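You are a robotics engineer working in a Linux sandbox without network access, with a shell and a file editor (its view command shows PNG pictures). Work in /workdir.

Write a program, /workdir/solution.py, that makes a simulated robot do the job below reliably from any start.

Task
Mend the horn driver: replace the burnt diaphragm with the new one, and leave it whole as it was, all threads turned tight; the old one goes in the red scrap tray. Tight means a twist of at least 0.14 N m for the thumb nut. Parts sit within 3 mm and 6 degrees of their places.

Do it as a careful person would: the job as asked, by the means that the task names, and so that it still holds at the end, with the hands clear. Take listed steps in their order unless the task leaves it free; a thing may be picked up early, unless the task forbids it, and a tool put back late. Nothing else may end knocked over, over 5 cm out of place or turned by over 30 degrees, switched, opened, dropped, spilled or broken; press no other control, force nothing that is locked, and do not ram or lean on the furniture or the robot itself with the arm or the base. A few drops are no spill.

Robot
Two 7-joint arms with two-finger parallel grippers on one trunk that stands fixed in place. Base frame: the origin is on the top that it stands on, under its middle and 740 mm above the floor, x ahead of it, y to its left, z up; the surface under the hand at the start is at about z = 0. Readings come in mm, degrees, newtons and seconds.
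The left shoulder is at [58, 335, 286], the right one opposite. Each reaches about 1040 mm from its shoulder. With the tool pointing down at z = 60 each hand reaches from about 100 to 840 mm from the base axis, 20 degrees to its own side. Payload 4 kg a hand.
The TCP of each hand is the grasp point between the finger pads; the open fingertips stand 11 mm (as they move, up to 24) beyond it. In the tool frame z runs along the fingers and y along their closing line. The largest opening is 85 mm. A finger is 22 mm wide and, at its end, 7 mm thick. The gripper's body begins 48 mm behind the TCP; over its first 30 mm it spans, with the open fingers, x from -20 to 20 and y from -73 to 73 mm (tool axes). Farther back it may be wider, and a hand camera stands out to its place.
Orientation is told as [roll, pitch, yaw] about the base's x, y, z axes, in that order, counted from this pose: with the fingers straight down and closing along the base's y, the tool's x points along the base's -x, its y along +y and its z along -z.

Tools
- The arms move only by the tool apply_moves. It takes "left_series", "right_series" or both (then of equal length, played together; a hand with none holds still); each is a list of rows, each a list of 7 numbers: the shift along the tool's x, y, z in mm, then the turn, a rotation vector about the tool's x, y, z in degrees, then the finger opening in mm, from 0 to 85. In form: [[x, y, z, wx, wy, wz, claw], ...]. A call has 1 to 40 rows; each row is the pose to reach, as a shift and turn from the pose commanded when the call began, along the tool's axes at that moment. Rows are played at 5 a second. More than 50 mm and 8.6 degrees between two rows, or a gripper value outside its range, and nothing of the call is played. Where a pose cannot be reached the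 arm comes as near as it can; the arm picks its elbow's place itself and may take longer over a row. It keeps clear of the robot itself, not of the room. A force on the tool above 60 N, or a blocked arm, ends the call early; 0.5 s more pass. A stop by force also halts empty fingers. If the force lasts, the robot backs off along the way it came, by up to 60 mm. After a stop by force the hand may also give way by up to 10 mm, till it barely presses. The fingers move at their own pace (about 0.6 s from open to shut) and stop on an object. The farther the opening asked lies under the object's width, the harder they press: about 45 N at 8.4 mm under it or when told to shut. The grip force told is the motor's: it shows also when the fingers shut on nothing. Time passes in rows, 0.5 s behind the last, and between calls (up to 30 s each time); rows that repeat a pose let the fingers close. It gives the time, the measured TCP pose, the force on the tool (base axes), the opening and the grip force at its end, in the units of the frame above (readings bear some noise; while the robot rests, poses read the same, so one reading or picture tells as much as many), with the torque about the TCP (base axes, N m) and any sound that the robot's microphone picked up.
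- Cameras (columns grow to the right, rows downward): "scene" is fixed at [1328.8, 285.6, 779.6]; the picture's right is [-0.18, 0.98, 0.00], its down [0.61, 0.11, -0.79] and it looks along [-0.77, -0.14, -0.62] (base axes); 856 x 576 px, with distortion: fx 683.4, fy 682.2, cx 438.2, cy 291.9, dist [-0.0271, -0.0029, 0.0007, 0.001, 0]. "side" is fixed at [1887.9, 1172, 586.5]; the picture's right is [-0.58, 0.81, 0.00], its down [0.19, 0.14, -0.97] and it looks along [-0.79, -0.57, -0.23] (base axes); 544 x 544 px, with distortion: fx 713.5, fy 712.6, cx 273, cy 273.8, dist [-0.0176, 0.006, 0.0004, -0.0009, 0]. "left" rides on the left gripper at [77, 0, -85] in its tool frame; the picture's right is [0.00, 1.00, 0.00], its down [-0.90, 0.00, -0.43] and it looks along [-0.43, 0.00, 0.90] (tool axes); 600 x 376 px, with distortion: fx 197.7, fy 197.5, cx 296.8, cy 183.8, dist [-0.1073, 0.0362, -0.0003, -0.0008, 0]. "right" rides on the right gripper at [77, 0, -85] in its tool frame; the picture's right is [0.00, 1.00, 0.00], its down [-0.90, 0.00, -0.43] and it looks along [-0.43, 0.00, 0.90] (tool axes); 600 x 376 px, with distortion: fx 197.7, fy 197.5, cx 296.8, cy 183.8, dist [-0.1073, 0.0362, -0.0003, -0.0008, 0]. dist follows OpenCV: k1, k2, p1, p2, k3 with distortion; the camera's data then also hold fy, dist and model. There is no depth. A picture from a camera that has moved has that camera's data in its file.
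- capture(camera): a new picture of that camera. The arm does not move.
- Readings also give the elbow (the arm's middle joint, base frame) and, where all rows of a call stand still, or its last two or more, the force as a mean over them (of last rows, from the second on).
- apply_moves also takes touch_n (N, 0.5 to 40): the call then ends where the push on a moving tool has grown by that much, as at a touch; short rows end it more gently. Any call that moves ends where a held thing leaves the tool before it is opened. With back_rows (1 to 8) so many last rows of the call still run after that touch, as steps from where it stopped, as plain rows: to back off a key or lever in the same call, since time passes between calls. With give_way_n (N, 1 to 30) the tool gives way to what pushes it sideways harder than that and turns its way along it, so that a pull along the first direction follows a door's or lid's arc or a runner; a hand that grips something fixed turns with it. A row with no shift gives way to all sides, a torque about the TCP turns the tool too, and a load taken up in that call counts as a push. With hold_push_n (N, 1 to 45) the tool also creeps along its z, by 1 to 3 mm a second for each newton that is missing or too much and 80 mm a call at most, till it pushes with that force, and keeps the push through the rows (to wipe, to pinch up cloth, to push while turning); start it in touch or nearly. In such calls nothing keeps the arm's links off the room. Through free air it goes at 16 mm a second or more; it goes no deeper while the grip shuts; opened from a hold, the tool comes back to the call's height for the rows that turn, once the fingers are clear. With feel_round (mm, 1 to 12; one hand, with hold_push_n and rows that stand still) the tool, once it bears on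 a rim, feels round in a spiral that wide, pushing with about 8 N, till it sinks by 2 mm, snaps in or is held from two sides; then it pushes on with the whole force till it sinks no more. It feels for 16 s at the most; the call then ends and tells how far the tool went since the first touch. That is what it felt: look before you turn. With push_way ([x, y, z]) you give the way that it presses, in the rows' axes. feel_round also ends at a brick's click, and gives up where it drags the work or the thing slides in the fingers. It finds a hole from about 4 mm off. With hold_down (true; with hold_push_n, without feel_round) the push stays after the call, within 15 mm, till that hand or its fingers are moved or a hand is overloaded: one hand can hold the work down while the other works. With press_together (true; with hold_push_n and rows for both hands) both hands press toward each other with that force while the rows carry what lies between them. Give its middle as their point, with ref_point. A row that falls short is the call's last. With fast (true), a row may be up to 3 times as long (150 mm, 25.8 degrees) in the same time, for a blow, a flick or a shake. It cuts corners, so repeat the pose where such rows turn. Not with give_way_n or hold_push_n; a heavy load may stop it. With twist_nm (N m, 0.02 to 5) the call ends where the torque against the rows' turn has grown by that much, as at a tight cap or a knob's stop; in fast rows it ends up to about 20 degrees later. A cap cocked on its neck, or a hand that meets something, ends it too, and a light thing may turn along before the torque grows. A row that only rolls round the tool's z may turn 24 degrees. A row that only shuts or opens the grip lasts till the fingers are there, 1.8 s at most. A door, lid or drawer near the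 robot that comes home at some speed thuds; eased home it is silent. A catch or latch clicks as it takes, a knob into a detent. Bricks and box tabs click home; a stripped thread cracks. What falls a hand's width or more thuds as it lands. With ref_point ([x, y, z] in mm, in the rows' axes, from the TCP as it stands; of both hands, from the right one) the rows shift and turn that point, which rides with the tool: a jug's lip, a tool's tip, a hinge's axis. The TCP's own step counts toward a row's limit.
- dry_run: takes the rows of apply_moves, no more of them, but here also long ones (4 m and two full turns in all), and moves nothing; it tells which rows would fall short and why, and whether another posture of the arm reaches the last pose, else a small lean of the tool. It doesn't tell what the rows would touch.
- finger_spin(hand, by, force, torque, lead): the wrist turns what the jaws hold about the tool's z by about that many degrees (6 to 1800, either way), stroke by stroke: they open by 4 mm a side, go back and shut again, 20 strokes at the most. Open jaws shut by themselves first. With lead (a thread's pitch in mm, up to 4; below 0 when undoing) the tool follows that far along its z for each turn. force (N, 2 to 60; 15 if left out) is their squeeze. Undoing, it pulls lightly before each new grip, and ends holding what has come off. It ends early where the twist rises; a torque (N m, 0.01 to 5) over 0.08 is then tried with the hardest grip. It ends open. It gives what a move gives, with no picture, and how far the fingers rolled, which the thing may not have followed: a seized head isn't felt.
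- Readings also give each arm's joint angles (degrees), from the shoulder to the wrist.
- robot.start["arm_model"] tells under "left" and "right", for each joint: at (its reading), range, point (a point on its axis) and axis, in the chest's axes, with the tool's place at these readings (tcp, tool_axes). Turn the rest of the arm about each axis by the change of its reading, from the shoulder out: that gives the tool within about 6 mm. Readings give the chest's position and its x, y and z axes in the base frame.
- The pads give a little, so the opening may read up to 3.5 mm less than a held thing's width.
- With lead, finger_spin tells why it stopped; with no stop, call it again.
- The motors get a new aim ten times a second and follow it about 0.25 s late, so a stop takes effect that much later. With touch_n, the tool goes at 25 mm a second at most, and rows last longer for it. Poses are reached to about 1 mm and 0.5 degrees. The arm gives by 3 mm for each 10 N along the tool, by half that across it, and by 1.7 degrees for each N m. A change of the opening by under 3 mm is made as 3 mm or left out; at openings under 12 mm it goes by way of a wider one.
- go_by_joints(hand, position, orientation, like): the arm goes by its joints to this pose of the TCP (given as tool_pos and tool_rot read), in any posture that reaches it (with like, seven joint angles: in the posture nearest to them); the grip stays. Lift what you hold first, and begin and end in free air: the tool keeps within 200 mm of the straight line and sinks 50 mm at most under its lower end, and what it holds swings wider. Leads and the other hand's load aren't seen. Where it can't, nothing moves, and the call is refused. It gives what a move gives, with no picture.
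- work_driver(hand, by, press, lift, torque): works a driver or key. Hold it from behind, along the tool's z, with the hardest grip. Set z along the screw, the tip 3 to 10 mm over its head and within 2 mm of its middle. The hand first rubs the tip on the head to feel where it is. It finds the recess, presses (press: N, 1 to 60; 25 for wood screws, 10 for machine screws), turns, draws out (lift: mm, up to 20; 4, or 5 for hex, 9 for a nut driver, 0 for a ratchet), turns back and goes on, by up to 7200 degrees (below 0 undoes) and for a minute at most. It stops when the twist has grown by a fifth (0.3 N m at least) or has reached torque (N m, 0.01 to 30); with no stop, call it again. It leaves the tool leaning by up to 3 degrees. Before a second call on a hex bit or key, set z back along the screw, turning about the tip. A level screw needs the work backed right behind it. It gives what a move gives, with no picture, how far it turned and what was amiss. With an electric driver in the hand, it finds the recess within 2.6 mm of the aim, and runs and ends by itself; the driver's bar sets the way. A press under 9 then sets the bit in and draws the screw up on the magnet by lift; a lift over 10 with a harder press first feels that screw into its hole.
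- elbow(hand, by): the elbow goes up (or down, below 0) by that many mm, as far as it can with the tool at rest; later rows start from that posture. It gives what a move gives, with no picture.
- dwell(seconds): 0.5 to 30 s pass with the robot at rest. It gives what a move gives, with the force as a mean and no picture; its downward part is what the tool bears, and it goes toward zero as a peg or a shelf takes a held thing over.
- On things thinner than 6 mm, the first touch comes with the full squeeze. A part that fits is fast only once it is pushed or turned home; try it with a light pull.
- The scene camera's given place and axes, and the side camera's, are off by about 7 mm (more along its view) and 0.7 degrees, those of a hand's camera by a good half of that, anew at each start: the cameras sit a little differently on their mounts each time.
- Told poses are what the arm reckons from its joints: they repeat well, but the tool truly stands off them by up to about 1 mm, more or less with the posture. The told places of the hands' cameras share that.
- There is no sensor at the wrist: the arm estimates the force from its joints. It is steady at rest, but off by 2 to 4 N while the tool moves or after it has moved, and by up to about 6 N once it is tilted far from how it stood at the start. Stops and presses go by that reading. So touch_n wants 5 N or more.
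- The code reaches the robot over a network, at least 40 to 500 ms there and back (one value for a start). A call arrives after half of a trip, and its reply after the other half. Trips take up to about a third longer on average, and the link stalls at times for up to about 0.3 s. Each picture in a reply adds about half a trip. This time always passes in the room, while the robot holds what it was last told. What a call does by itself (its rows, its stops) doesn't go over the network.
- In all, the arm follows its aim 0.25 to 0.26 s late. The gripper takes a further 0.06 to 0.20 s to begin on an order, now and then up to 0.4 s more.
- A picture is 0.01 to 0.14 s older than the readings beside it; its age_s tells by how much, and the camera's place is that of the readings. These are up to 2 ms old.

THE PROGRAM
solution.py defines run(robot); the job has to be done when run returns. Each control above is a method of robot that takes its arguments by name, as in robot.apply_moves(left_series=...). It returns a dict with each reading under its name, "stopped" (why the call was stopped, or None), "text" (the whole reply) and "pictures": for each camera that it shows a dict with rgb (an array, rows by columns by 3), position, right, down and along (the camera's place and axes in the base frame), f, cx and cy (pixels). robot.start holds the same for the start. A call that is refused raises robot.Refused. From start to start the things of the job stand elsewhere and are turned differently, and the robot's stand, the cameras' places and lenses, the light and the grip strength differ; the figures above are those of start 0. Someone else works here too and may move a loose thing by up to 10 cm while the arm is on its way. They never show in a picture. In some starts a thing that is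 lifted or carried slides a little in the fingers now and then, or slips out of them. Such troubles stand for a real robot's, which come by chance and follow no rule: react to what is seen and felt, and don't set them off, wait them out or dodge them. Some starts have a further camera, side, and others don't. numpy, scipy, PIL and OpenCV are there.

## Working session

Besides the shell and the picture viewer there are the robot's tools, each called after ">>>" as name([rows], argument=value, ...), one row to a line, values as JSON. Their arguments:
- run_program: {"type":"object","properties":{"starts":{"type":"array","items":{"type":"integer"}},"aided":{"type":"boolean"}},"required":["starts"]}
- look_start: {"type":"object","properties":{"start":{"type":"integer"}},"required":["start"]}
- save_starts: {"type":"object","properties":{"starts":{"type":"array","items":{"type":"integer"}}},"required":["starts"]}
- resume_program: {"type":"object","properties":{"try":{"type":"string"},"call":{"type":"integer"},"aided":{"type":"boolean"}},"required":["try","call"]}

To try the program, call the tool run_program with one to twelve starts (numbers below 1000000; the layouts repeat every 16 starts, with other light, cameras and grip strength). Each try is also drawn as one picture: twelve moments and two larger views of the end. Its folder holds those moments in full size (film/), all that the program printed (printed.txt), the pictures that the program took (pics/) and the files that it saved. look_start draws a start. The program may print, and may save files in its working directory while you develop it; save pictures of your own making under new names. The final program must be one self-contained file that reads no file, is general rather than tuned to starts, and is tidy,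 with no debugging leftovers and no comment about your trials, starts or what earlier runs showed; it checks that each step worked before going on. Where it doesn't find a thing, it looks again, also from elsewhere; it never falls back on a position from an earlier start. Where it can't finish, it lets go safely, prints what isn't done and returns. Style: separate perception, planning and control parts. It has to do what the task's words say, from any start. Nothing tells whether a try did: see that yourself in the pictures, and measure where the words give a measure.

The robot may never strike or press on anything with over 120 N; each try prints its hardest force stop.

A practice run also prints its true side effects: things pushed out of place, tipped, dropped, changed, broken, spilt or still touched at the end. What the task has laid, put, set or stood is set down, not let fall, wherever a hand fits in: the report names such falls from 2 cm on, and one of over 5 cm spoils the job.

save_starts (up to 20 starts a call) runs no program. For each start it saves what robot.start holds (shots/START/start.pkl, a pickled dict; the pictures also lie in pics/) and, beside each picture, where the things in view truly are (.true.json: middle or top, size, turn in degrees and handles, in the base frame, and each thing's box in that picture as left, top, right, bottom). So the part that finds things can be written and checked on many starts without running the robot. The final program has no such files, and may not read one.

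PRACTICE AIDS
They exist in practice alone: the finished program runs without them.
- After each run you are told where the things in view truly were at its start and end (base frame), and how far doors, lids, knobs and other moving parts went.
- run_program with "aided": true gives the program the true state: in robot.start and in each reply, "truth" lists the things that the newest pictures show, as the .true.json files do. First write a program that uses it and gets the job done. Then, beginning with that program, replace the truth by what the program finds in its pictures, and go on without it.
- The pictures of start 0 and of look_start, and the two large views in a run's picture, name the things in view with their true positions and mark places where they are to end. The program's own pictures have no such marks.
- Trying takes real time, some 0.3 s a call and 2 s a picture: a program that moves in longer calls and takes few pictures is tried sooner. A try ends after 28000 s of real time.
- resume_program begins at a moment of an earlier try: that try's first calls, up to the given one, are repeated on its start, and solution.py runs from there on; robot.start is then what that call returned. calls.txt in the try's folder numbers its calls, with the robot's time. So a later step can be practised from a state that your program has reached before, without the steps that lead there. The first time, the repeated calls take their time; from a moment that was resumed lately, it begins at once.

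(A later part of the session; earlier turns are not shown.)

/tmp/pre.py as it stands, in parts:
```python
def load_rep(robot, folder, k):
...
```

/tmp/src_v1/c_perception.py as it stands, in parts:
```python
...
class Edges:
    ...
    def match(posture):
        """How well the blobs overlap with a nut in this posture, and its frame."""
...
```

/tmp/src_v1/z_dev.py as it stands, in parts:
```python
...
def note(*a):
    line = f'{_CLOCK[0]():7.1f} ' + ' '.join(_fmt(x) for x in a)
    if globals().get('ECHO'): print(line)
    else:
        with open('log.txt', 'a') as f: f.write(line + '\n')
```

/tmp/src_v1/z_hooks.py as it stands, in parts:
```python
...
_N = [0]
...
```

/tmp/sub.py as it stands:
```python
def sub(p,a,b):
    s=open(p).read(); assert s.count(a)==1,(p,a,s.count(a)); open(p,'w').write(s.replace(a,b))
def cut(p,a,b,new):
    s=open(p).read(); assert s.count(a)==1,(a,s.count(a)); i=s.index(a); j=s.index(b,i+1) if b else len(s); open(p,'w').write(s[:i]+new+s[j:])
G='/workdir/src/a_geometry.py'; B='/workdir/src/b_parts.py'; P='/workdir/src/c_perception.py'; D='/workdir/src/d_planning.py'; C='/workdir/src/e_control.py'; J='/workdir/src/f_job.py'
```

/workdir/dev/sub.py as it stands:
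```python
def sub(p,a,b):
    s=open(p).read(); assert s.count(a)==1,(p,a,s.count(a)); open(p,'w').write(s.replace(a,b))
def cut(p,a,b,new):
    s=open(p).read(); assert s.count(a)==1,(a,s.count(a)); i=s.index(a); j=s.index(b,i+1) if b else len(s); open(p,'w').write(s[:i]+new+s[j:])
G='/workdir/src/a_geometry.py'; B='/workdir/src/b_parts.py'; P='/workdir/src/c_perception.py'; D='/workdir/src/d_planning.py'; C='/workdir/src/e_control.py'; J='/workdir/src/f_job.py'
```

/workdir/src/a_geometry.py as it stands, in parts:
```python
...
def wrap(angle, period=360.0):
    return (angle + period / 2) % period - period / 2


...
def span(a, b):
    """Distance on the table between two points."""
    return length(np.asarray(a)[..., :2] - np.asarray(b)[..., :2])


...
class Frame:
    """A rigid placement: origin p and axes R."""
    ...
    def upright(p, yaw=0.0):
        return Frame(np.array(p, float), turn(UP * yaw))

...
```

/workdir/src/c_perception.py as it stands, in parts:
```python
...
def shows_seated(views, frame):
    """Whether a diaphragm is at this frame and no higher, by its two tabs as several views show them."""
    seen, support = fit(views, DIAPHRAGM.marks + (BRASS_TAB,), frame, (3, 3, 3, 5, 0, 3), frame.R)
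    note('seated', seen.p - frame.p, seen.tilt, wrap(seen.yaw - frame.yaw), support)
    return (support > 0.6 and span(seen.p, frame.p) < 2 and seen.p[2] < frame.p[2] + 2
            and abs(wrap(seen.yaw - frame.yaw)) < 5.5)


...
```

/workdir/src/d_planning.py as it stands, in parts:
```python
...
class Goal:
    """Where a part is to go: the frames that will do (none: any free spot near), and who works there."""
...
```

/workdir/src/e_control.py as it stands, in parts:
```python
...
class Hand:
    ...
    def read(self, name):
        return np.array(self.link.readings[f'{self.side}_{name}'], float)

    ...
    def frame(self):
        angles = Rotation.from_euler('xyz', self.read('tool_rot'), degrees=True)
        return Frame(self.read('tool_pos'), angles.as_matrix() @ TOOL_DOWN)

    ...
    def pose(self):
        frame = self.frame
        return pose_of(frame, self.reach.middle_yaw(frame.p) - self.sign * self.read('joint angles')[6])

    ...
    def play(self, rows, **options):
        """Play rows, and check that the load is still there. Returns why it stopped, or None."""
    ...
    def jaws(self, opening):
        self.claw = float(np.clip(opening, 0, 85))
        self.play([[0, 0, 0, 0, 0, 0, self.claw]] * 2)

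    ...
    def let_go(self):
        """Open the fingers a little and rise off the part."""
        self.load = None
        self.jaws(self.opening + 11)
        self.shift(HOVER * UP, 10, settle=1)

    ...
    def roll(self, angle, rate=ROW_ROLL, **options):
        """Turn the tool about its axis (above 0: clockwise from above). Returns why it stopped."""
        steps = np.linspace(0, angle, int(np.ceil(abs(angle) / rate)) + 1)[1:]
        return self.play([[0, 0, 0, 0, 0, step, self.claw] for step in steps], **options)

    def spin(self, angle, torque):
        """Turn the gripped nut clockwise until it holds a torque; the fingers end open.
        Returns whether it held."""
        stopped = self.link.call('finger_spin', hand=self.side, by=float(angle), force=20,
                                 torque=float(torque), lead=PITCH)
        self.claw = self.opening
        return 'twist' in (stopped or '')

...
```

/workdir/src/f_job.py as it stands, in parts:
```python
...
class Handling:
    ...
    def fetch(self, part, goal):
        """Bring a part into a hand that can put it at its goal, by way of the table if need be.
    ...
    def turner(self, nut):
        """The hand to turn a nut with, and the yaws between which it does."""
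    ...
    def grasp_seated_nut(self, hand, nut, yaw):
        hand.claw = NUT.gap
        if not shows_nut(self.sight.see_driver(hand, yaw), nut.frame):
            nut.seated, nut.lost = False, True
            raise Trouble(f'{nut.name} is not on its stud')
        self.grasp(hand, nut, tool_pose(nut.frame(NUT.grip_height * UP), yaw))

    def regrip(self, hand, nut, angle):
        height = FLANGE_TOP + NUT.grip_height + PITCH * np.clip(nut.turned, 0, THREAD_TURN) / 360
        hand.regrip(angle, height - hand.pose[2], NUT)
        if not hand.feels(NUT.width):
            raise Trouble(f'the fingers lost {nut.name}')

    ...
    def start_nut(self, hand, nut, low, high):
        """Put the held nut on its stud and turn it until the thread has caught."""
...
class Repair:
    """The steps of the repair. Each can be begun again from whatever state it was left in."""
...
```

```bash
cd /workdir && cat > dev/slow.py <<'EOF'

def _nut_true(hand, nut):
    r = hand.link.robot.capture(camera=hand.side); _N[0] += 1
    ts = [t for t in r.get('truth') or [] if t['name'] == 'thumb nut' and span(t['centre'], nut.frame.p) < 8]
    return ts[0]['yaw'] if ts else None
_leave = Repair.leave
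def _slow_leave(self):
    try:
        for nut in self.sight.nuts:
            if not nut.seated: continue
            hand, low, high = self.handling.turner(nut)
            self.handling.grasp_seated_nut(hand, nut, high)
            hand.jaws(0)
            hand.play([[0,0,0,0,0,0,0]]*4)
            y0 = hand.pose[3]; t0 = hand.read('wrist_torque')[2]; a0 = _nut_true(hand, nut)
            out = []
            for k in range(14):
                hand.play([[0,0,0,0,0,1.0,0]]*4)
                t = hand.read('wrist_torque')[2] - t0
                a = _nut_true(hand, nut)
                out.append((round(y0-hand.pose[3],1), round(float(t),3), None if a is None or a0 is None else round(float(wrap(a0-a)),1)))
                if abs(t) > 0.3: break
            note('SLOW', nut.name, str(out), t0)
            hand.let_go()
    except Exception: note(_tb.format_exc())
    _leave(self)
Repair.leave = _slow_leave
EOF
python3 dev/build.py dev/slow.py && python3 dev/lint.py; cat src/z_hooks.py src/z_dev.py; cat dev/build.py
```

```text
2331 lines
long 719 140 note('held', kind.name, hold.p, (view.tool.inverse() @ seen).p - hold.
long 2235 202 return '; '.join(f"{t['name'][:9]} {t.get('centre') or t.get('top')} {
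long 2241 172 if s or 'sound' in txt or 'short' in txt: note('   #%d' % _N[0], contr
long 2249 138 note('   #%d view %d' % (_N[0], len(_VIEWS)), self.side, self.pose[:4]
long 2250 180 _VIEWS.append(dict(pic={k: (cv2.imencode('.png', v)[1] if k == 'rgb' e
long 2251 152 mount=(self.camera.mount.p, self.camera.mount.R), wood=self.camera.woo
long 2269 125 if isinstance(o, type) and globals().get(o.__name__) is o and o.__modu
long 2275 152 return _copyreg._reconstructor, (Link, object, None), dict(robot=o.rob
long 2283 142 k = [s[1:] for s in self.steps()].index((step, part)) if (step, part) 
long 2284 144 note('   state', k, 'call', _N[0], 'rss', __import__('resource').getru
long 2325 138 out.append((round(y0-hand.pose[3],1), round(float(t),3), None if a is 
unused local _slow_leave k 2321
unused local _slow_leave low 2315
unused arg edges eye
unused import time
unused name _LOG 2219
unused import io
unused import os
unused def persistent_id
unused def reducer_override
unused def persistent_load
unused attr __init__ 2301
unused attr __init__ 2302
undefined RESUME 2293

import pickle as _pickle, traceback as _tb
_VIEWS = []
def _truth(r):
    return '; '.join(f"{t['name'][:9]} {t.get('centre') or t.get('top')} {t.get('yaw')}".replace('.0','') for t in r.get('truth') or [] if t['name'][:5] not in ('teal ',) and 'leaflet' not in t['name'])
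_call = Link.call
def _logged_call(self, control, **a):
    _CLOCK[0] = lambda: self.readings['t']
    s = _call(self, control, **a); _N[0] += 1
    txt = self.readings.get('text', '')
    if s or 'sound' in txt or 'short' in txt: note('   #%d' % _N[0], control, s, ' | '.join(l for l in txt.splitlines() if not re.match(r'(left|right|chest|t:)', l))[:260])
    return s
import re
_N = [0]
Link.call = _logged_call
def _view(self):
    r = self.link.robot.capture(camera=self.side); picture = r['pictures'][self.side]; _N[0] += 1
    if self.camera is None: self.camera = Camera(picture, self.frame)
    note('   #%d view %d' % (_N[0], len(_VIEWS)), self.side, self.pose[:4].round(), 'j3', self.read('joint angles')[2].round(), _truth(r))
    _VIEWS.append(dict(pic={k: (cv2.imencode('.png', v)[1] if k == 'rgb' else v) for k, v in picture.items()}, p=self.frame.p, R=self.frame.R, side=self.side, opening=self.opening,
                       mount=(self.camera.mount.p, self.camera.mount.R), wood=self.camera.wood, calibrated=self.camera.calibrated, truth=r.get('truth'),
                       load=self.load and self.load.name, hold=self.load and (self.hold.p.copy(), self.hold.R.copy())))
    return View(picture, self.camera, self.frame, self.opening)
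Hand.view = _view
_run = run
def run(robot):
    try: _run(robot)
    except Exception: note(_tb.format_exc()); raise
    finally:
        _pickle.dump(_VIEWS, open('views.pkl', 'wb')); print('t', _CLOCK[0]())

import io as _io, os as _os
class _Pk(_pickle.Pickler):
    def persistent_id(self, o):
        if o is _ROBOT[0]: return 'robot'
        if isinstance(o, (type, Kind)):
            for k in ('NUT','COVER','DIAPHRAGM','TRAY','OPEN_DRIVER'):
                if o is globals()[k]: return k
            if isinstance(o, type) and globals().get(o.__name__) is o and o.__module__ == Frame.__module__: return o.__name__
        return None
    def reducer_override(self, o):
        if isinstance(o, Table):
            return _copyreg._reconstructor, (Table, object, None), {k: v for k, v in o.__dict__.items() if k != 'views'}
        if isinstance(o, Link):
            return _copyreg._reconstructor, (Link, object, None), dict(robot=o.robot, readings={k: v for k, v in o.readings.items() if k != 'pictures'})
        return NotImplemented
class _Up(_pickle.Unpickler):
    def persistent_load(self, k): return _ROBOT[0] if k == 'robot' else globals()[k]
import copyreg as _copyreg, gzip as _gzip
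_ROBOT = [None]
_attempt = Repair.attempt
def _saving_attempt(self, step, part):
    k = [s[1:] for s in self.steps()].index((step, part)) if (step, part) != (self.scrap, self.sight.old) or not self.sight.new.seated else 12
    self._n = _N[0]
    with _gzip.open(f'state{k}.pkl', 'wb', 1) as f: _Pk(f).dump(self)
    return _attempt(self, step, part)
Repair.attempt = _saving_attempt
_run2 = run
def run(robot):
    _ROBOT[0] = robot
    if globals().get('RESUME'):
        folder, k = RESUME
        rep = _Up(_gzip.open(f'/workdir/runs/{folder}/state{k}.pkl')).load(); _N[0] = rep._n
        _steps = Repair.steps; first = [True]
        def steps(self):
            s = _steps(self)
            if first: first.pop(); return s[k:globals().get('UNTIL')]
            return s
        Repair.steps = steps
        Arms.__init__ = lambda self, robot: None
        Repair.__init__ = lambda self, arms: self.__dict__.update(rep.__dict__)
        _CLOCK[0] = lambda: rep.arms.hands[0].link.readings['t']
    _run2(robot)
import time as _time
_LOG = []
_CLOCK = [lambda: 0.0]
def _fmt(x):
    if isinstance(x, (str, type(None), bool, np.bool_)): return str(x)
    if isinstance(x, Frame): return f'F{np.round(x.p,2).tolist()} yaw {x.yaw:.1f} tilt {x.tilt:.1f}'
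    try: return str(np.round(np.asarray(x, float), 2).tolist())
    except Exception: return str(x)
def note(*a):
    line = f'{_CLOCK[0]():7.1f} ' + ' '.join(_fmt(x) for x in a)
    if globals().get('ECHO'): print(line)
    else:
        with open('log.txt', 'a') as f: f.write(line + '\n')
import sys,re
parts=['a_geometry','b_parts','c_perception','d_planning','e_control','f_job']
src='\n\n'.join(open(f'/workdir/src/{n}.py').read().strip('\n')+'\n' for n in parts)
if 'final' in sys.argv:
    src=''.join(l for l in src.splitlines(True) if not re.match(r'\s*note\(',l))
else:
    src+='\n\n'+open('/workdir/src/z_dev.py').read()+open('/workdir/src/z_hooks.py').read()
    for extra in sys.argv[1:]: src+=open(extra).read()
compile(src,'solution.py','exec'); open('/workdir/solution.py','w').write(src); print(len(src.splitlines()),'lines')
```

>>> run_program(starts=[114,115,116,117], aided=true)

```text
start 114: the program ran to its end; ended at 1262 s after 532 calls; force stops 0; side effects: none; picture: runs/028_start114/film.png
truly, at the start (base frame, mm): horn driver middle [333.0, 396.0, 34.0], turned 174.0 degrees; new diaphragm middle [696.0, -240.0, 27.0], turned -3.0 degrees; driver back cover middle [333.0, 396.0, 62.0], turned 174.0 degrees; thumb nut middle [328.0, 354.0, 71.0], turned 174.0 degrees; thumb nut middle [371.0, 413.0, 71.0], turned 174.0 degrees; thumb nut middle [299.0, 421.0, 71.0], turned 174.0 degrees; red scrap tray top [677.0, -115.0, 15.0], turned -62.0 degrees; horn driver leaflet middle [532.0, 141.0, 133.0], turned 7.0 degrees; teal tour t-shirt middle [584.0, 449.0, 41.0], its own corners (two of the hem, then the upper outer ends) [[540.0, 313.0, 2.0], [566.0, 449.0, 1.0], [661.0, 363.0, 3.0], [505.0, 379.0, 1.0]],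 the middle of its top edge [593.0, 588.0, 9.0], 13% lying open; horn driver work board middle [539.0, -172.0, 10.0], turned -3.0 degrees
truly, at the end (base frame, mm): horn driver middle [332.0, 397.0, 34.0], turned 175.0 degrees; new diaphragm middle [332.0, 398.0, 59.0], turned 177.0 degrees; driver back cover middle [333.0, 398.0, 61.0], turned 174.0 degrees; thumb nut middle [328.0, 355.0, 71.0], turned -118.0 degrees; thumb nut middle [371.0, 415.0, 71.0], turned -79.0 degrees; thumb nut middle [298.0, 422.0, 71.0], turned -144.0 degrees; burnt diaphragm middle [678.0, -114.0, 23.0], turned 178.0 degrees; red scrap tray top [677.0, -115.0, 15.0], turned -62.0 degrees
the thumb nut 1 slipped out of the fingers; trying again
The horn driver is mended.
t 1261.7

start 115: the program ran to its end; ended at 1595 s after 570 calls; force stops 0; side effects: none; picture: runs/028_start115/film.png
truly, at the start (base frame, mm): horn driver middle [357.0, 266.0, 34.0], turned -91.0 degrees; new diaphragm middle [718.0, -448.0, 27.0], turned 0.0 degrees; driver back cover middle [357.0, 266.0, 62.0], turned -91.0 degrees; thumb nut middle [399.0, 265.0, 71.0], turned -91.0 degrees; thumb nut middle [337.0, 302.0, 71.0], turned -91.0 degrees; thumb nut middle [335.0, 230.0, 71.0], turned -91.0 degrees; red scrap tray top [643.0, -272.0, 15.0], turned 89.0 degrees; horn driver leaflet middle [632.0, -100.0, 133.0], turned 0.0 degrees
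truly, at the end (base frame, mm): horn driver middle [356.0, 265.0, 34.0], turned -92.0 degrees; new diaphragm middle [357.0, 265.0, 59.0], turned -93.0 degrees; driver back cover middle [356.0, 265.0, 61.0], turned -92.0 degrees; thumb nut middle [398.0, 263.0, 71.0], turned 170.0 degrees; thumb nut middle [336.0, 302.0, 71.0], turned 23.0 degrees; thumb nut middle [334.0, 229.0, 71.0], turned 15.0 degrees; burnt diaphragm middle [643.0, -271.0, 23.0], turned -61.0 degrees; red scrap tray top [643.0, -272.0, 15.0], turned 89.0 degrees
The horn driver is mended.
t 1594.7

start 116: the program ran to its end; ended at 1539 s after 556 calls; force stops 0; side effects: none; picture: runs/028_start116/film.png
truly, at the start (base frame, mm): horn driver middle [243.0, 252.0, 34.0], turned -178.0 degrees; new diaphragm middle [718.0, -367.0, 27.0], turned 0.0 degrees; driver back cover middle [243.0, 252.0, 62.0], turned -178.0 degrees; thumb nut middle [245.0, 210.0, 71.0], turned -178.0 degrees; thumb nut middle [279.0, 275.0, 71.0], turned -178.0 degrees; thumb nut middle [206.0, 272.0, 71.0], turned -178.0 degrees; red scrap tray top [838.0, -258.0, 15.0], turned 0.0 degrees; horn driver leaflet middle [642.0, 18.0, 133.0], turned -9.0 degrees; teal tour t-shirt middle [734.0, 349.0, 41.0], its own corners (two of the hem, then the upper outer ends) [[690.0, 213.0, 2.0], [716.0, 349.0, 1.0], [811.0, 263.0, 3.0], [655.0, 279.0, 1.0]], the middle of its top edge [743.0, 488.0, 9.0], 13% lying open
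truly, at the end (base frame, mm): horn driver middle [243.0, 252.0, 34.0], turned -178.0 degrees; new diaphragm middle [244.0, 252.0, 59.0], turned -177.0 degrees; driver back cover middle [243.0, 253.0, 61.0], turned -178.0 degrees; thumb nut middle [245.0, 211.0, 71.0], turned -92.0 degrees; thumb nut middle [279.0, 275.0, 71.0], turned 19.0 degrees; thumb nut middle [206.0, 272.0, 71.0], turned -58.0 degrees; burnt diaphragm middle [840.0, -259.0, 23.0], turned 30.0 degrees; red scrap tray top [838.0, -258.0, 15.0], turned 0.0 degrees
the cover slipped out of the fingers; trying again
the thumb nut 3 slipped out of the fingers; trying again
The horn driver is mended.
t 1538.5

start 117: the program ran to its end; ended at 1365 s after 512 calls; force stops 0; side effects: none; picture: runs/028_start117/film.png
truly, at the start (base frame, mm): horn driver middle [407.0, 407.0, 34.0], turned 129.0 degrees; new diaphragm middle [677.0, -261.0, 27.0], turned 2.0 degrees; driver back cover middle [407.0, 407.0, 62.0], turned 129.0 degrees; thumb nut middle [374.0, 380.0, 71.0], turned 129.0 degrees; thumb nut middle [446.0, 392.0, 71.0], turned 129.0 degrees; thumb nut middle [400.0, 448.0, 71.0], turned 129.0 degrees; red scrap tray top [637.0, -89.0, 15.0], turned -81.0 degrees; horn driver leaflet middle [540.0, 119.0, 133.0], turned -5.0 degrees; scrap tray middle [637.0, -89.0, 24.0], turned -81.0 degrees; horn driver work board middle [515.0, -207.0, 10.0], turned 2.0 degrees; teal tour t-shirt middle [684.0, 449.0, 41.0], its own corners (two of the hem, then the upper outer ends) [[640.0, 313.0, 2.0], [666.0, 449.0, 1.0], [761.0, 363.0, 3.0], [605.0, 379.0, 1.0]], the middle of its top edge [693.0, 588.0, 9.0], 13% lying open
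truly, at the end (base frame, mm): horn driver middle [407.0, 406.0, 34.0], turned 129.0 degrees; new diaphragm middle [406.0, 406.0, 59.0], turned 129.0 degrees; driver back cover middle [407.0, 406.0, 61.0], turned 129.0 degrees; thumb nut middle [374.0, 380.0, 71.0], turned -128.0 degrees; thumb nut middle [446.0, 391.0, 71.0], turned -139.0 degrees; thumb nut middle [400.0, 448.0, 71.0], turned 70.0 degrees; burnt diaphragm middle [637.0, -90.0, 23.0], turned 69.0 degrees; red scrap tray top [637.0, -89.0, 15.0], turned -81.0 degrees
The horn driver is mended.
t 1364.9
```

```bash
cd /workdir; for r in runs/028_*; do echo $r; grep -E "SLOW|seated|TROUBLE" $r/log.txt | cut -c1-420; done
```

```text
runs/028_start114
  629.4 seated [-0.12, 0.18, 0.49] 0.31 3.03 0.99
  669.8 TROUBLE the thumb nut 1 slipped out of the fingers 
 1195.6 SLOW thumb nut 1 [(np.float64(0.8), -0.02, 0.0), (np.float64(1.7), 0.01, 0.0), (np.float64(2.9), -0.06, 0.0), (np.float64(3.8), 0.02, 0.0), (np.float64(4.6), 0.02, 0.0), (np.float64(5.6), 0.13, 1.0), (np.float64(6.8), 0.1, 1.0), (np.float64(7.6), 0.08, 1.0), (np.float64(8.7), 0.1, 2.0), (np.float64(9.5), 0.08, 2.0), (np.float64(10.7), 0.17, 2.0), (np.float64(11.5), 0.16, 3.0), (np.float64(12.7), 0.11, 3.0), (
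 1231.1 SLOW thumb nut 2 [(np.float64(0.7), 0.11, 0.0), (np.float64(1.5), 0.11, 1.0), (np.float64(2.6), 0.14, 1.0), (np.float64(3.8), 0.13, 2.0), (np.float64(4.6), 0.13, 2.0), (np.float64(5.8), 0.13, 2.0), (np.float64(6.5), 0.2, 3.0), (np.float64(7.7), 0.19, 3.0), (np.float64(8.5), 0.18, 3.0), (np.float64(9.7), 0.11, 4.0), (np.float64(10.5), 0.18, 4.0), (np.float64(11.8), 0.15, 4.0), (np.float64(12.6), 0.12, 5.0), (n
 1255.8 SLOW thumb nut 3 [(np.float64(0.6), 0.17, 0.0), (np.float64(1.8), 0.16, 1.0), (np.float64(2.7), 0.11, 1.0), (np.float64(3.7), 0.21, 2.0), (np.float64(4.5), 0.24, 2.0), (np.float64(5.8), 0.29, 3.0), (np.float64(6.9), 0.32, 3.0)] -0.23
runs/028_start115
  606.4 seated [0.68, 0.82, 1.62] 0.16 -0.47 1.0
 1485.8 SLOW thumb nut 1 [(np.float64(0.7), 0.06, 0.0), (np.float64(1.6), 0.05, 0.0), (np.float64(2.5), 0.08, 0.0), (np.float64(3.6), 0.05, 0.0), (np.float64(4.6), 0.07, 0.0), (np.float64(5.5), 0.09, 1.0), (np.float64(6.8), 0.07, 1.0), (np.float64(7.6), 0.06, 1.0), (np.float64(8.4), 0.06, 2.0), (np.float64(9.5), 0.13, 2.0), (np.float64(10.4), 0.21, 3.0), (np.float64(11.7), 0.23, 3.0), (np.float64(12.5), 0.2, 4.0), (n
 1533.5 SLOW thumb nut 2 [(np.float64(0.9), 0.07, 0.0), (np.float64(1.8), 0.06, 0.0), (np.float64(2.7), 0.0, 0.0), (np.float64(3.7), -0.02, 0.0), (np.float64(4.9), 0.0, 1.0), (np.float64(5.9), -0.02, 1.0), (np.float64(6.9), -0.04, 1.0), (np.float64(8.1), -0.02, 1.0), (np.float64(8.8), -0.06, 1.0), (np.float64(9.9), -0.05, 1.0), (np.float64(10.9), -0.01, 1.0), (np.float64(11.8), 0.01, 1.0), (np.float64(12.8), -0.04, 1
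 1580.7 SLOW thumb nut 3 [(np.float64(0.8), 0.1, 0.0), (np.float64(1.6), 0.17, 0.0), (np.float64(2.9), 0.16, 0.0), (np.float64(3.7), 0.14, 1.0), (np.float64(4.8), 0.19, 1.0), (np.float64(5.6), 0.17, 2.0), (np.float64(6.9), 0.17, 2.0), (np.float64(7.6), 0.2, 2.0), (np.float64(8.7), 0.16, 3.0), (np.float64(9.5), 0.19, 3.0), (np.float64(10.8), 0.22, 4.0), (np.float64(11.6), 0.2, 4.0), (np.float64(12.7), 0.24, 4.0), (np.
runs/028_start116
  539.1 TROUBLE the cover slipped out of the fingers 
  667.3 seated [-0.16, -0.14, 0.42] 0.08 -0.09 0.99
 1089.6 TROUBLE the thumb nut 3 slipped out of the fingers 
 1432.6 SLOW thumb nut 1 [(np.float64(0.9), 0.12, 0.0), (np.float64(1.8), 0.08, 0.0), (np.float64(2.7), 0.11, 1.0), (np.float64(3.8), 0.17, 1.0), (np.float64(4.7), 0.12, 1.0), (np.float64(5.8), 0.07, 1.0), (np.float64(6.7), 0.02, 2.0), (np.float64(7.8), 0.14, 2.0), (np.float64(8.8), 0.08, 2.0), (np.float64(9.7), 0.22, 2.0), (np.float64(10.9), 0.16, 2.0), (np.float64(11.8), 0.1, 2.0), (np.float64(12.8), 0.05, 2.0), (n
 1486.2 SLOW thumb nut 2 [(np.float64(0.9), -0.02, 0.0), (np.float64(1.8), 0.01, 0.0), (np.float64(2.7), -0.08, 0.0), (np.float64(3.6), -0.07, 0.0), (np.float64(4.7), -0.04, 0.0), (np.float64(5.6), -0.02, 1.0), (np.float64(6.6), 0.09, 1.0), (np.float64(7.5), -0.07, 1.0), (np.float64(8.7), 0.02, 2.0), (np.float64(9.6), 0.05, 2.0), (np.float64(10.4), 0.05, 3.0), (np.float64(11.5), 0.08, 3.0), (np.float64(12.5), 0.12, 4
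 1525.6 SLOW thumb nut 3 [(np.float64(1.0), 0.06, 0.0), (np.float64(2.0), 0.13, 0.0), (np.float64(2.9), 0.11, 0.0), (np.float64(3.9), 0.14, 0.0), (np.float64(4.8), 0.21, 0.0), (np.float64(5.7), 0.19, 0.0), (np.float64(6.7), 0.23, 0.0), (np.float64(7.7), 0.23, 0.0), (np.float64(8.6), 0.32, 1.0)] -0.04
runs/028_start117
  691.3 seated [0.39, 0.64, 0.63] 1.82 0.61 0.91
 1291.1 SLOW thumb nut 1 [(np.float64(0.7), 0.19, 0.0), (np.float64(1.5), 0.26, 1.0), (np.float64(2.6), 0.05, 1.0), (np.float64(3.7), 0.05, 2.0), (np.float64(4.6), 0.1, 2.0), (np.float64(5.6), 0.05, 3.0), (np.float64(6.5), 0.1, 3.0), (np.float64(7.6), -0.04, 3.0), (np.float64(8.7), -0.08, 4.0), (np.float64(9.5), -0.03, 4.0), (np.float64(10.9), -0.09, 5.0), (np.float64(11.8), 0.11, 5.0), (np.float64(12.6), -0.04, 5.0)
 1336.5 SLOW thumb nut 2 [(np.float64(0.9), 0.02, 0.0), (np.float64(1.9), -0.13, 0.0), (np.float64(2.8), -0.01, 1.0), (np.float64(4.0), 0.07, 1.0), (np.float64(4.9), 0.03, 1.0), (np.float64(5.9), -0.01, 1.0), (np.float64(6.9), -0.08, 1.0), (np.float64(7.8), 0.12, 1.0), (np.float64(8.7), 0.09, 1.0), (np.float64(9.7), -0.02, 2.0), (np.float64(10.7), 0.11, 2.0), (np.float64(11.7), 0.04, 3.0), (np.float64(12.8), -0.08, 3
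 1357.9 SLOW thumb nut 3 [(np.float64(0.7), 0.16, 0.0), (np.float64(1.6), 0.32, 1.0)] 0.02
```

```bash
cd /workdir && grep -nE "STEP|state|tighten|finger_spin|started" runs/028_start117/log.txt | cut -c1-330 | sed -n 1,120p; cat /tmp/pre.py
```

```text
19:   60.8 STEP measure the driver
20:   60.8    state 0.0 call 30.0 rss 392.0 81193
35:   95.9 STEP take off thumb nut 1
36:   95.9    state 1.0 call 44.0 rss 392.0 90977
66:  224.0 STEP take off thumb nut 2
67:  224.0    state 2.0 call 84.0 rss 392.0 91009
97:  352.7 STEP take off thumb nut 3
98:  352.7    state 3.0 call 124.0 rss 392.0 91034
128:  482.2 STEP take off cover
129:  482.2    state 4.0 call 164.0 rss 392.0 91044
143:  506.4 STEP put the burnt diaphragm in the tray
144:  506.4    state 5.0 call 177.0 rss 392.0 91090
190:  603.9 STEP fit the new diaphragm
191:  603.9    state 6.0 call 221.0 rss 392.0 92704
232:  691.3 STEP fit the cover
233:  691.3    state 7.0 call 260.0 rss 392.0 92735
253:  724.0 STEP screw on thumb nut 1
254:  724.0    state 8.0 call 278.0 rss 392.0 92735
276:  760.6 started [400.2, 446.7, 102.2, -251.1, -0.03, 0.09] [-0.7, -3.2, 4.9] [-0.16, -0.02, 0.23]
279:  771.9 tighten 1802.1 190.4 False 0.0 [399.8, 447.4, 102.0, -251.3]
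280:  779.6 tighten 1611.5 190.6 False 0.0 [399.8, 447.3, 101.6, -251.3]
281:  787.6 tighten 1421.6 189.9 False 0.0 [399.6, 448.1, 101.9, -251.0]
282:  795.4 tighten 1231.1 190.5 False 0.0 [400.0, 447.4, 101.4, -251.3]
283:  802.8 tighten 1040.9 190.2 False 0.0 [399.6, 448.0, 100.6, -251.2]
284:  810.9 tighten 850.4 190.5 False 0.0 [399.8, 447.6, 100.1, -251.3]
285:  818.9 tighten 660.0 190.4 False 0.0 [399.8, 448.1, 100.0, -251.2]
286:  826.4 tighten 469.6 190.4 False 0.0 [399.7, 448.1, 99.6, -251.3]
287:  834.6 tighten 278.8 190.8 False 0.0 [399.9, 447.5, 98.7, -251.3]
288:  849.0 tighten 89.0 189.8 False 0.0 [399.8, 448.1, 99.0, -250.9]
289:  868.8    #317 finger_spin the twist at the wrist rose to the torque asked for fingers rolled: 99.0 | strokes: 3 | stopped: the twist at the wrist rose to the torque asked for
290:  868.8 tighten 38.4 50.6 True 1.0 [400.0, 447.6, 97.3, -111.9]
291:  883.9    #319 finger_spin the twist at the wrist rose to the torque asked for fingers rolled: 22.0 | strokes: 2 | stopped: the twist at the wrist rose to the torque asked for
292:  883.9 tighten 12.7 25.7 True 1.0 [400.0, 447.2, 98.6, -86.5]
293:  897.3    #321 finger_spin the twist at the wrist rose to the torque asked for fingers rolled: 0.0 | strokes: 2 | stopped: the twist at the wrist rose to the torque asked for
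294:  897.3 tighten 12.5 0.2 True 2.0 [399.8, 447.5, 97.8, -60.9]
296:  903.6 STEP screw on thumb nut 2
297:  903.6    state 9.0 call 324.0 rss 392.0 92747
319:  938.2 started [374.0, 379.4, 101.9, -260.9, 0.31, -0.05] [-2.2, 1.5, 7.4] [-0.15, 0.04, 0.14]
322:  948.9 tighten 1802.4 190.1 False 0.0 [373.9, 380.0, 101.4, -261.1]
323:  956.9 tighten 1612.3 190.1 False 0.0 [373.9, 379.8, 102.0, -261.3]
324:  965.3 tighten 1422.0 190.3 False 0.0 [373.9, 379.5, 101.8, -261.3]
325:  973.1 tighten 1231.4 190.6 False 0.0 [374.0, 379.5, 101.7, -261.4]
326:  981.6 tighten 1041.0 190.4 False 0.0 [373.8, 379.8, 100.8, -261.4]
327:  988.9 tighten 850.4 190.6 False 0.0 [373.9, 379.7, 99.9, -261.3]
328:  997.3 tighten 660.3 190.1 False 0.0 [373.9, 379.8, 99.5, -261.1]
329: 1005.6 tighten 470.2 190.1 False 0.0 [373.9, 379.9, 99.8, -261.3]
330: 1013.8 tighten 279.4 190.8 False 0.0 [374.0, 379.9, 99.1, -261.7]
331: 1028.5 tighten 89.5 189.9 False 0.0 [374.6, 379.1, 98.4, -260.8]
332: 1047.7    #364 finger_spin the twist at the wrist rose to the torque asked for fingers rolled: 73.0 | strokes: 3 | stopped: the twist at the wrist rose to the torque asked for
333: 1047.7 tighten -5.1 94.6 True 1.0 [374.2, 379.4, 98.5, -165.7]
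334: 1062.1    #366 finger_spin the twist at the wrist rose to the torque asked for fingers rolled: 2.0 | strokes: 2 | stopped: the twist at the wrist rose to the torque asked for
335: 1062.1 tighten -13.0 7.9 True 2.0 [373.9, 379.9, 97.5, -78.8]
337: 1068.6 STEP screw on thumb nut 3
338: 1068.6    state 10.0 call 369.0 rss 392.0 92763
360: 1103.3 started [445.8, 390.9, 102.1, -270.9, -0.01, -0.4] [0.2, -0.1, 6.6] [-0.29, 0.25, 0.13]
363: 1114.8 tighten 1801.7 190.8 False 0.0 [445.5, 390.2, 102.6, -271.6]
364: 1122.8 tighten 1611.5 190.2 False 0.0 [445.7, 390.8, 102.0, -271.0]
365: 1130.4 tighten 1421.0 190.5 False 0.0 [445.5, 390.8, 101.1, -271.3]
366: 1137.8 tighten 1230.1 190.9 False 0.0 [445.5, 391.3, 101.3, -271.6]
367: 1146.0 tighten 1039.4 190.7 False 0.0 [445.7, 390.9, 100.4, -271.3]
368: 1153.5 tighten 848.4 191.0 False 0.0 [445.6, 390.7, 100.4, -271.7]
369: 1161.2 tighten 658.1 190.3 False 0.0 [445.6, 391.5, 100.0, -270.9]
370: 1169.7 tighten 467.6 190.5 False 0.0 [445.6, 391.3, 99.6, -271.5]
371: 1176.9 tighten 277.4 190.2 False 0.0 [445.6, 391.2, 98.8, -271.1]
372: 1190.9 tighten 86.9 190.5 False 0.0 [445.8, 391.7, 98.3, -271.2]
373: 1211.0    #409 finger_spin the twist at the wrist rose to the torque asked for fingers rolled: 91.0 | strokes: 3 | stopped: the twist at the wrist rose to the torque asked for
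374: 1211.0 tighten 47.1 39.8 True 1.0 [445.8, 391.2, 98.1, -120.6]
375: 1224.9    #411 finger_spin the twist at the wrist rose to the torque asked for fingers rolled: 2.0 | strokes: 2 | stopped: the twist at the wrist rose to the torque asked for
376: 1224.9 tighten 35.8 11.3 True 2.0 [446.0, 391.6, 98.1, -92.0]
378: 1231.6 STEP check the thumb nuts
379: 1231.6    state 11.0 call 414.0 rss 392.0 92783
385: 1233.5 STEP check the tray
386: 1233.5    state 12.0 call 416.0 rss 392.0 92786
def load_rep(robot, folder, k):
    _ROBOT[0] = robot
    rep = _Up(_gzip.open(f'/workdir/runs/{folder}/state{k}.pkl')).load(); _N[0] = rep._n
    rep.planner.driver = rep.sight.driver
    rep.planner.ground = np.where(ndimage.binary_dilation(rep.planner.table.mat, iterations=6), HOLDER_TOP + 2, 6.0)
    for h in rep.arms.hands: h.fell_short = False
    _CLOCK[0] = lambda: rep.arms.hands[0].link.readings['t']
    Repair.attempt = _attempt
    return rep
def guarded(f):
    def run(robot):
        try: f(robot)
        except Exception: note(_tb.format_exc()); print(_tb.format_exc()[-600:])
        finally: _pickle.dump(_VIEWS, open('views.pkl', 'wb'))
    return run
def regain(rep, nut):
    def step(nut):
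        hand, low, high = rep.handling.turner(nut)
        seat = rep.sight.driver.frame @ nut.seat
        targets = tuple(seat @ Frame.upright([0, 0, 0], yaw) for yaw in range(0, 360, 45))
        h = rep.handling.fetch(nut, Goal(hand, seat.p, targets, True))
        rep.handling.fit(h, high); note('FITTED', nut.name); print('fitted', nut.name)
        h.shift(30 * UP, 8)
        rep.handling.put_aside(h, Goal(h, seat.p))
    try: rep.attempt(step, nut)
    except Trouble as t: print('FAILED', t); rep.arms.withdraw()
```

```bash
cd /workdir && cat > /tmp/x.py <<'EOF'

def _nut_true(hand, nut):
    r = hand.link.robot.capture(camera=hand.side); _N[0] += 1
    ts = [t for t in r.get('truth') or [] if t['name'] == 'thumb nut' and span(t['centre'], nut.frame.p) < 8]
    ds = [t for t in r.get('truth') or [] if t['name'] == 'driver back cover']
    return (ts[0]['yaw'] if ts else None, ds[0]['yaw'] if ds else None)
@guarded
def run(robot):
    rep = load_rep(robot, '028_start117', 10)
    nut = rep.sight.nuts[2]; H = rep.handling
    hand, low, high = H.turner(nut)
    seat = rep.sight.driver.frame @ nut.seat
    targets = tuple(seat @ Frame.upright([0, 0, 0], yaw) for yaw in range(0, 360, 45))
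    H.fetch(nut, Goal(hand, seat.p, targets, True))
    H.start_nut(hand, nut, low, high)
    while nut.turned > 280:
        start = hand.pose[3]
        hand.roll(start - low, twist_nm=0.4); nut.turned -= start - hand.pose[3]
        H.regrip(hand, nut, hand.pose[3] - high)
    print('begin', nut.turned, _nut_true(hand, nut))
    for tq in (0.03, 0.03, 0.03, 0.05, 0.05, 0.07, 0.07, 0.1, 0.1, 0.14, 0.14, 0.14, 0.18, 0.18, 0.24, 0.24, 0.24, 0.3, 0.3, 0.36, 0.36, 0.45, 0.45, 0.6, 0.6, 0.8):
        start = hand.pose[3]
        held = hand.spin(150, tq)
        txt = ' | '.join(l for l in hand.link.readings['text'].splitlines() if not re.match(r'(left|right|chest|t:)', l))[:200]
        nut.turned -= start - hand.pose[3]
        print(tq, held, round(start - hand.pose[3]), _nut_true(hand, nut), txt[:20] + (txt if 'crack' in txt or 'sound' in txt else ''))
        nut.turned = max(nut.turned, 0)
        H.regrip(hand, nut, hand.pose[3] - high)
    hand.let_go()
EOF
python3 dev/build.py /tmp/pre.py /tmp/x.py
```

```text
2359 lines
```

>>> resume_program(try="028_start117", call=369, aided=true)

```text
start 117: the program ran to its end; ended at 1569 s after 116 calls; force stops 0; side effects: none; picture: runs/029_start117/film.png
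truly, at the start (base frame, mm): horn driver middle [407.0, 407.0, 34.0], turned 129.0 degrees; new diaphragm middle [677.0, -261.0, 27.0], turned 2.0 degrees; driver back cover middle [407.0, 407.0, 62.0], turned 129.0 degrees; thumb nut middle [374.0, 380.0, 71.0], turned 129.0 degrees; thumb nut middle [446.0, 392.0, 71.0], turned 129.0 degrees; thumb nut middle [400.0, 448.0, 71.0], turned 129.0 degrees; red scrap tray top [637.0, -89.0, 15.0], turned -81.0 degrees; horn driver leaflet middle [540.0, 119.0, 133.0], turned -5.0 degrees; scrap tray middle [637.0, -89.0, 24.0], turned -81.0 degrees; horn driver work board middle [515.0, -207.0, 10.0], turned 2.0 degrees; teal tour t-shirt middle [684.0, 449.0, 41.0], its own corners (two of the hem, then the upper outer ends) [[640.0, 313.0, 2.0], [666.0, 449.0, 1.0], [761.0, 363.0, 3.0], [605.0, 379.0, 1.0]], the middle of its top edge [693.0, 588.0, 9.0], 13% lying open
truly, at the end (base frame, mm): horn driver middle [407.0, 406.0, 34.0], turned 129.0 degrees; new diaphragm middle [406.0, 406.0, 59.0], turned 129.0 degrees; driver back cover middle [407.0, 405.0, 61.0], turned 129.0 degrees; thumb nut middle [374.0, 379.0, 71.0], turned -124.0 degrees; thumb nut middle [446.0, 391.0, 71.0], turned -152.0 degrees; thumb nut middle [400.0, 447.0, 71.0], turned 76.0 degrees; burnt diaphragm middle [637.0, -90.0, 23.0], turned 69.0 degrees; red scrap tray top [637.0, -89.0, 15.0], turned -81.0 degrees; teal tour t-shirt middle [684.0, 449.0, 41.0], its own corners (two of the hem, then the upper outer ends) [[640.0, 313.0, 2.0], [666.0, 449.0, 1.0], [761.0, 363.0, 3.0], [605.0, 379.0, 1.0]], the middle of its top edge [693.0, 588.0, 9.0], 13% lying open; horn driver leaflet middle [540.0, 119.0, 133.0], turned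 -5.0 degrees
begin 278.7947639861932 (155.0, 130.0)
0.03 False 149 (5.0, 130.0) fingers rolled: 150.
0.03 True 106 (-102.0, 130.0) fingers rolled: 105.
0.03 True 1 (-105.0, 129.0) fingers rolled: 1.0 
0.05 True 2 (-108.0, 129.0) fingers rolled: 2.0 
0.05 True 1 (-110.0, 129.0) fingers rolled: 0.0 
0.07 True 5 (-116.0, 129.0) fingers rolled: 2.0 
0.07 True 1 (-118.0, 129.0) fingers rolled: 1.0 
0.1 True 1 (-125.0, 129.0) fingers rolled: 2.0 
0.1 True 1 (-127.0, 129.0) fingers rolled: 0.0 
0.14 True 2 (-128.0, 129.0) fingers rolled: 1.0 
0.14 True 0 (-126.0, 129.0) fingers rolled: 0.0 
0.14 True 1 (-127.0, 129.0) fingers rolled: 0.0 
0.18 True 2 (-128.0, 129.0) fingers rolled: 2.0 
0.18 True 4 (-129.0, 129.0) fingers rolled: 2.0 
0.24 True 9 (-135.0, 129.0) fingers rolled: 2.0 
0.24 True 11 (-137.0, 129.0) fingers rolled: 2.0 
0.24 True 16 (-142.0, 129.0) fingers rolled: 11.0
0.3 True 18 (-142.0, 129.0) fingers rolled: 17.0
0.3 True 20 (-143.0, 129.0) fingers rolled: 17.0
0.36 False 149 (-145.0, 129.0) fingers rolled: 150.
0.36 True 22 (-146.0, 129.0) fingers rolled: 23.0
0.45 False 150 (-147.0, 129.0) fingers rolled: 150.
0.45 False 150 (-149.0, 129.0) fingers rolled: 150.
0.6 False 150 (-150.0, 129.0) fingers rolled: 150.
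0.6 False 150 (-151.0, 129.0) fingers rolled: 150.
0.8 False 150 (-152.0, 129.0) fingers rolled: 150.
```

```bash
cd /workdir && python3 - <<'EOF'
exec(open('/workdir/dev/sub.py').read())
sub(P,"seen.p[2] < frame.p[2] + 2\n","seen.p[2] < frame.p[2] + 2.2\n")
EOF
python3 dev/build.py
```

```text
2304 lines
```

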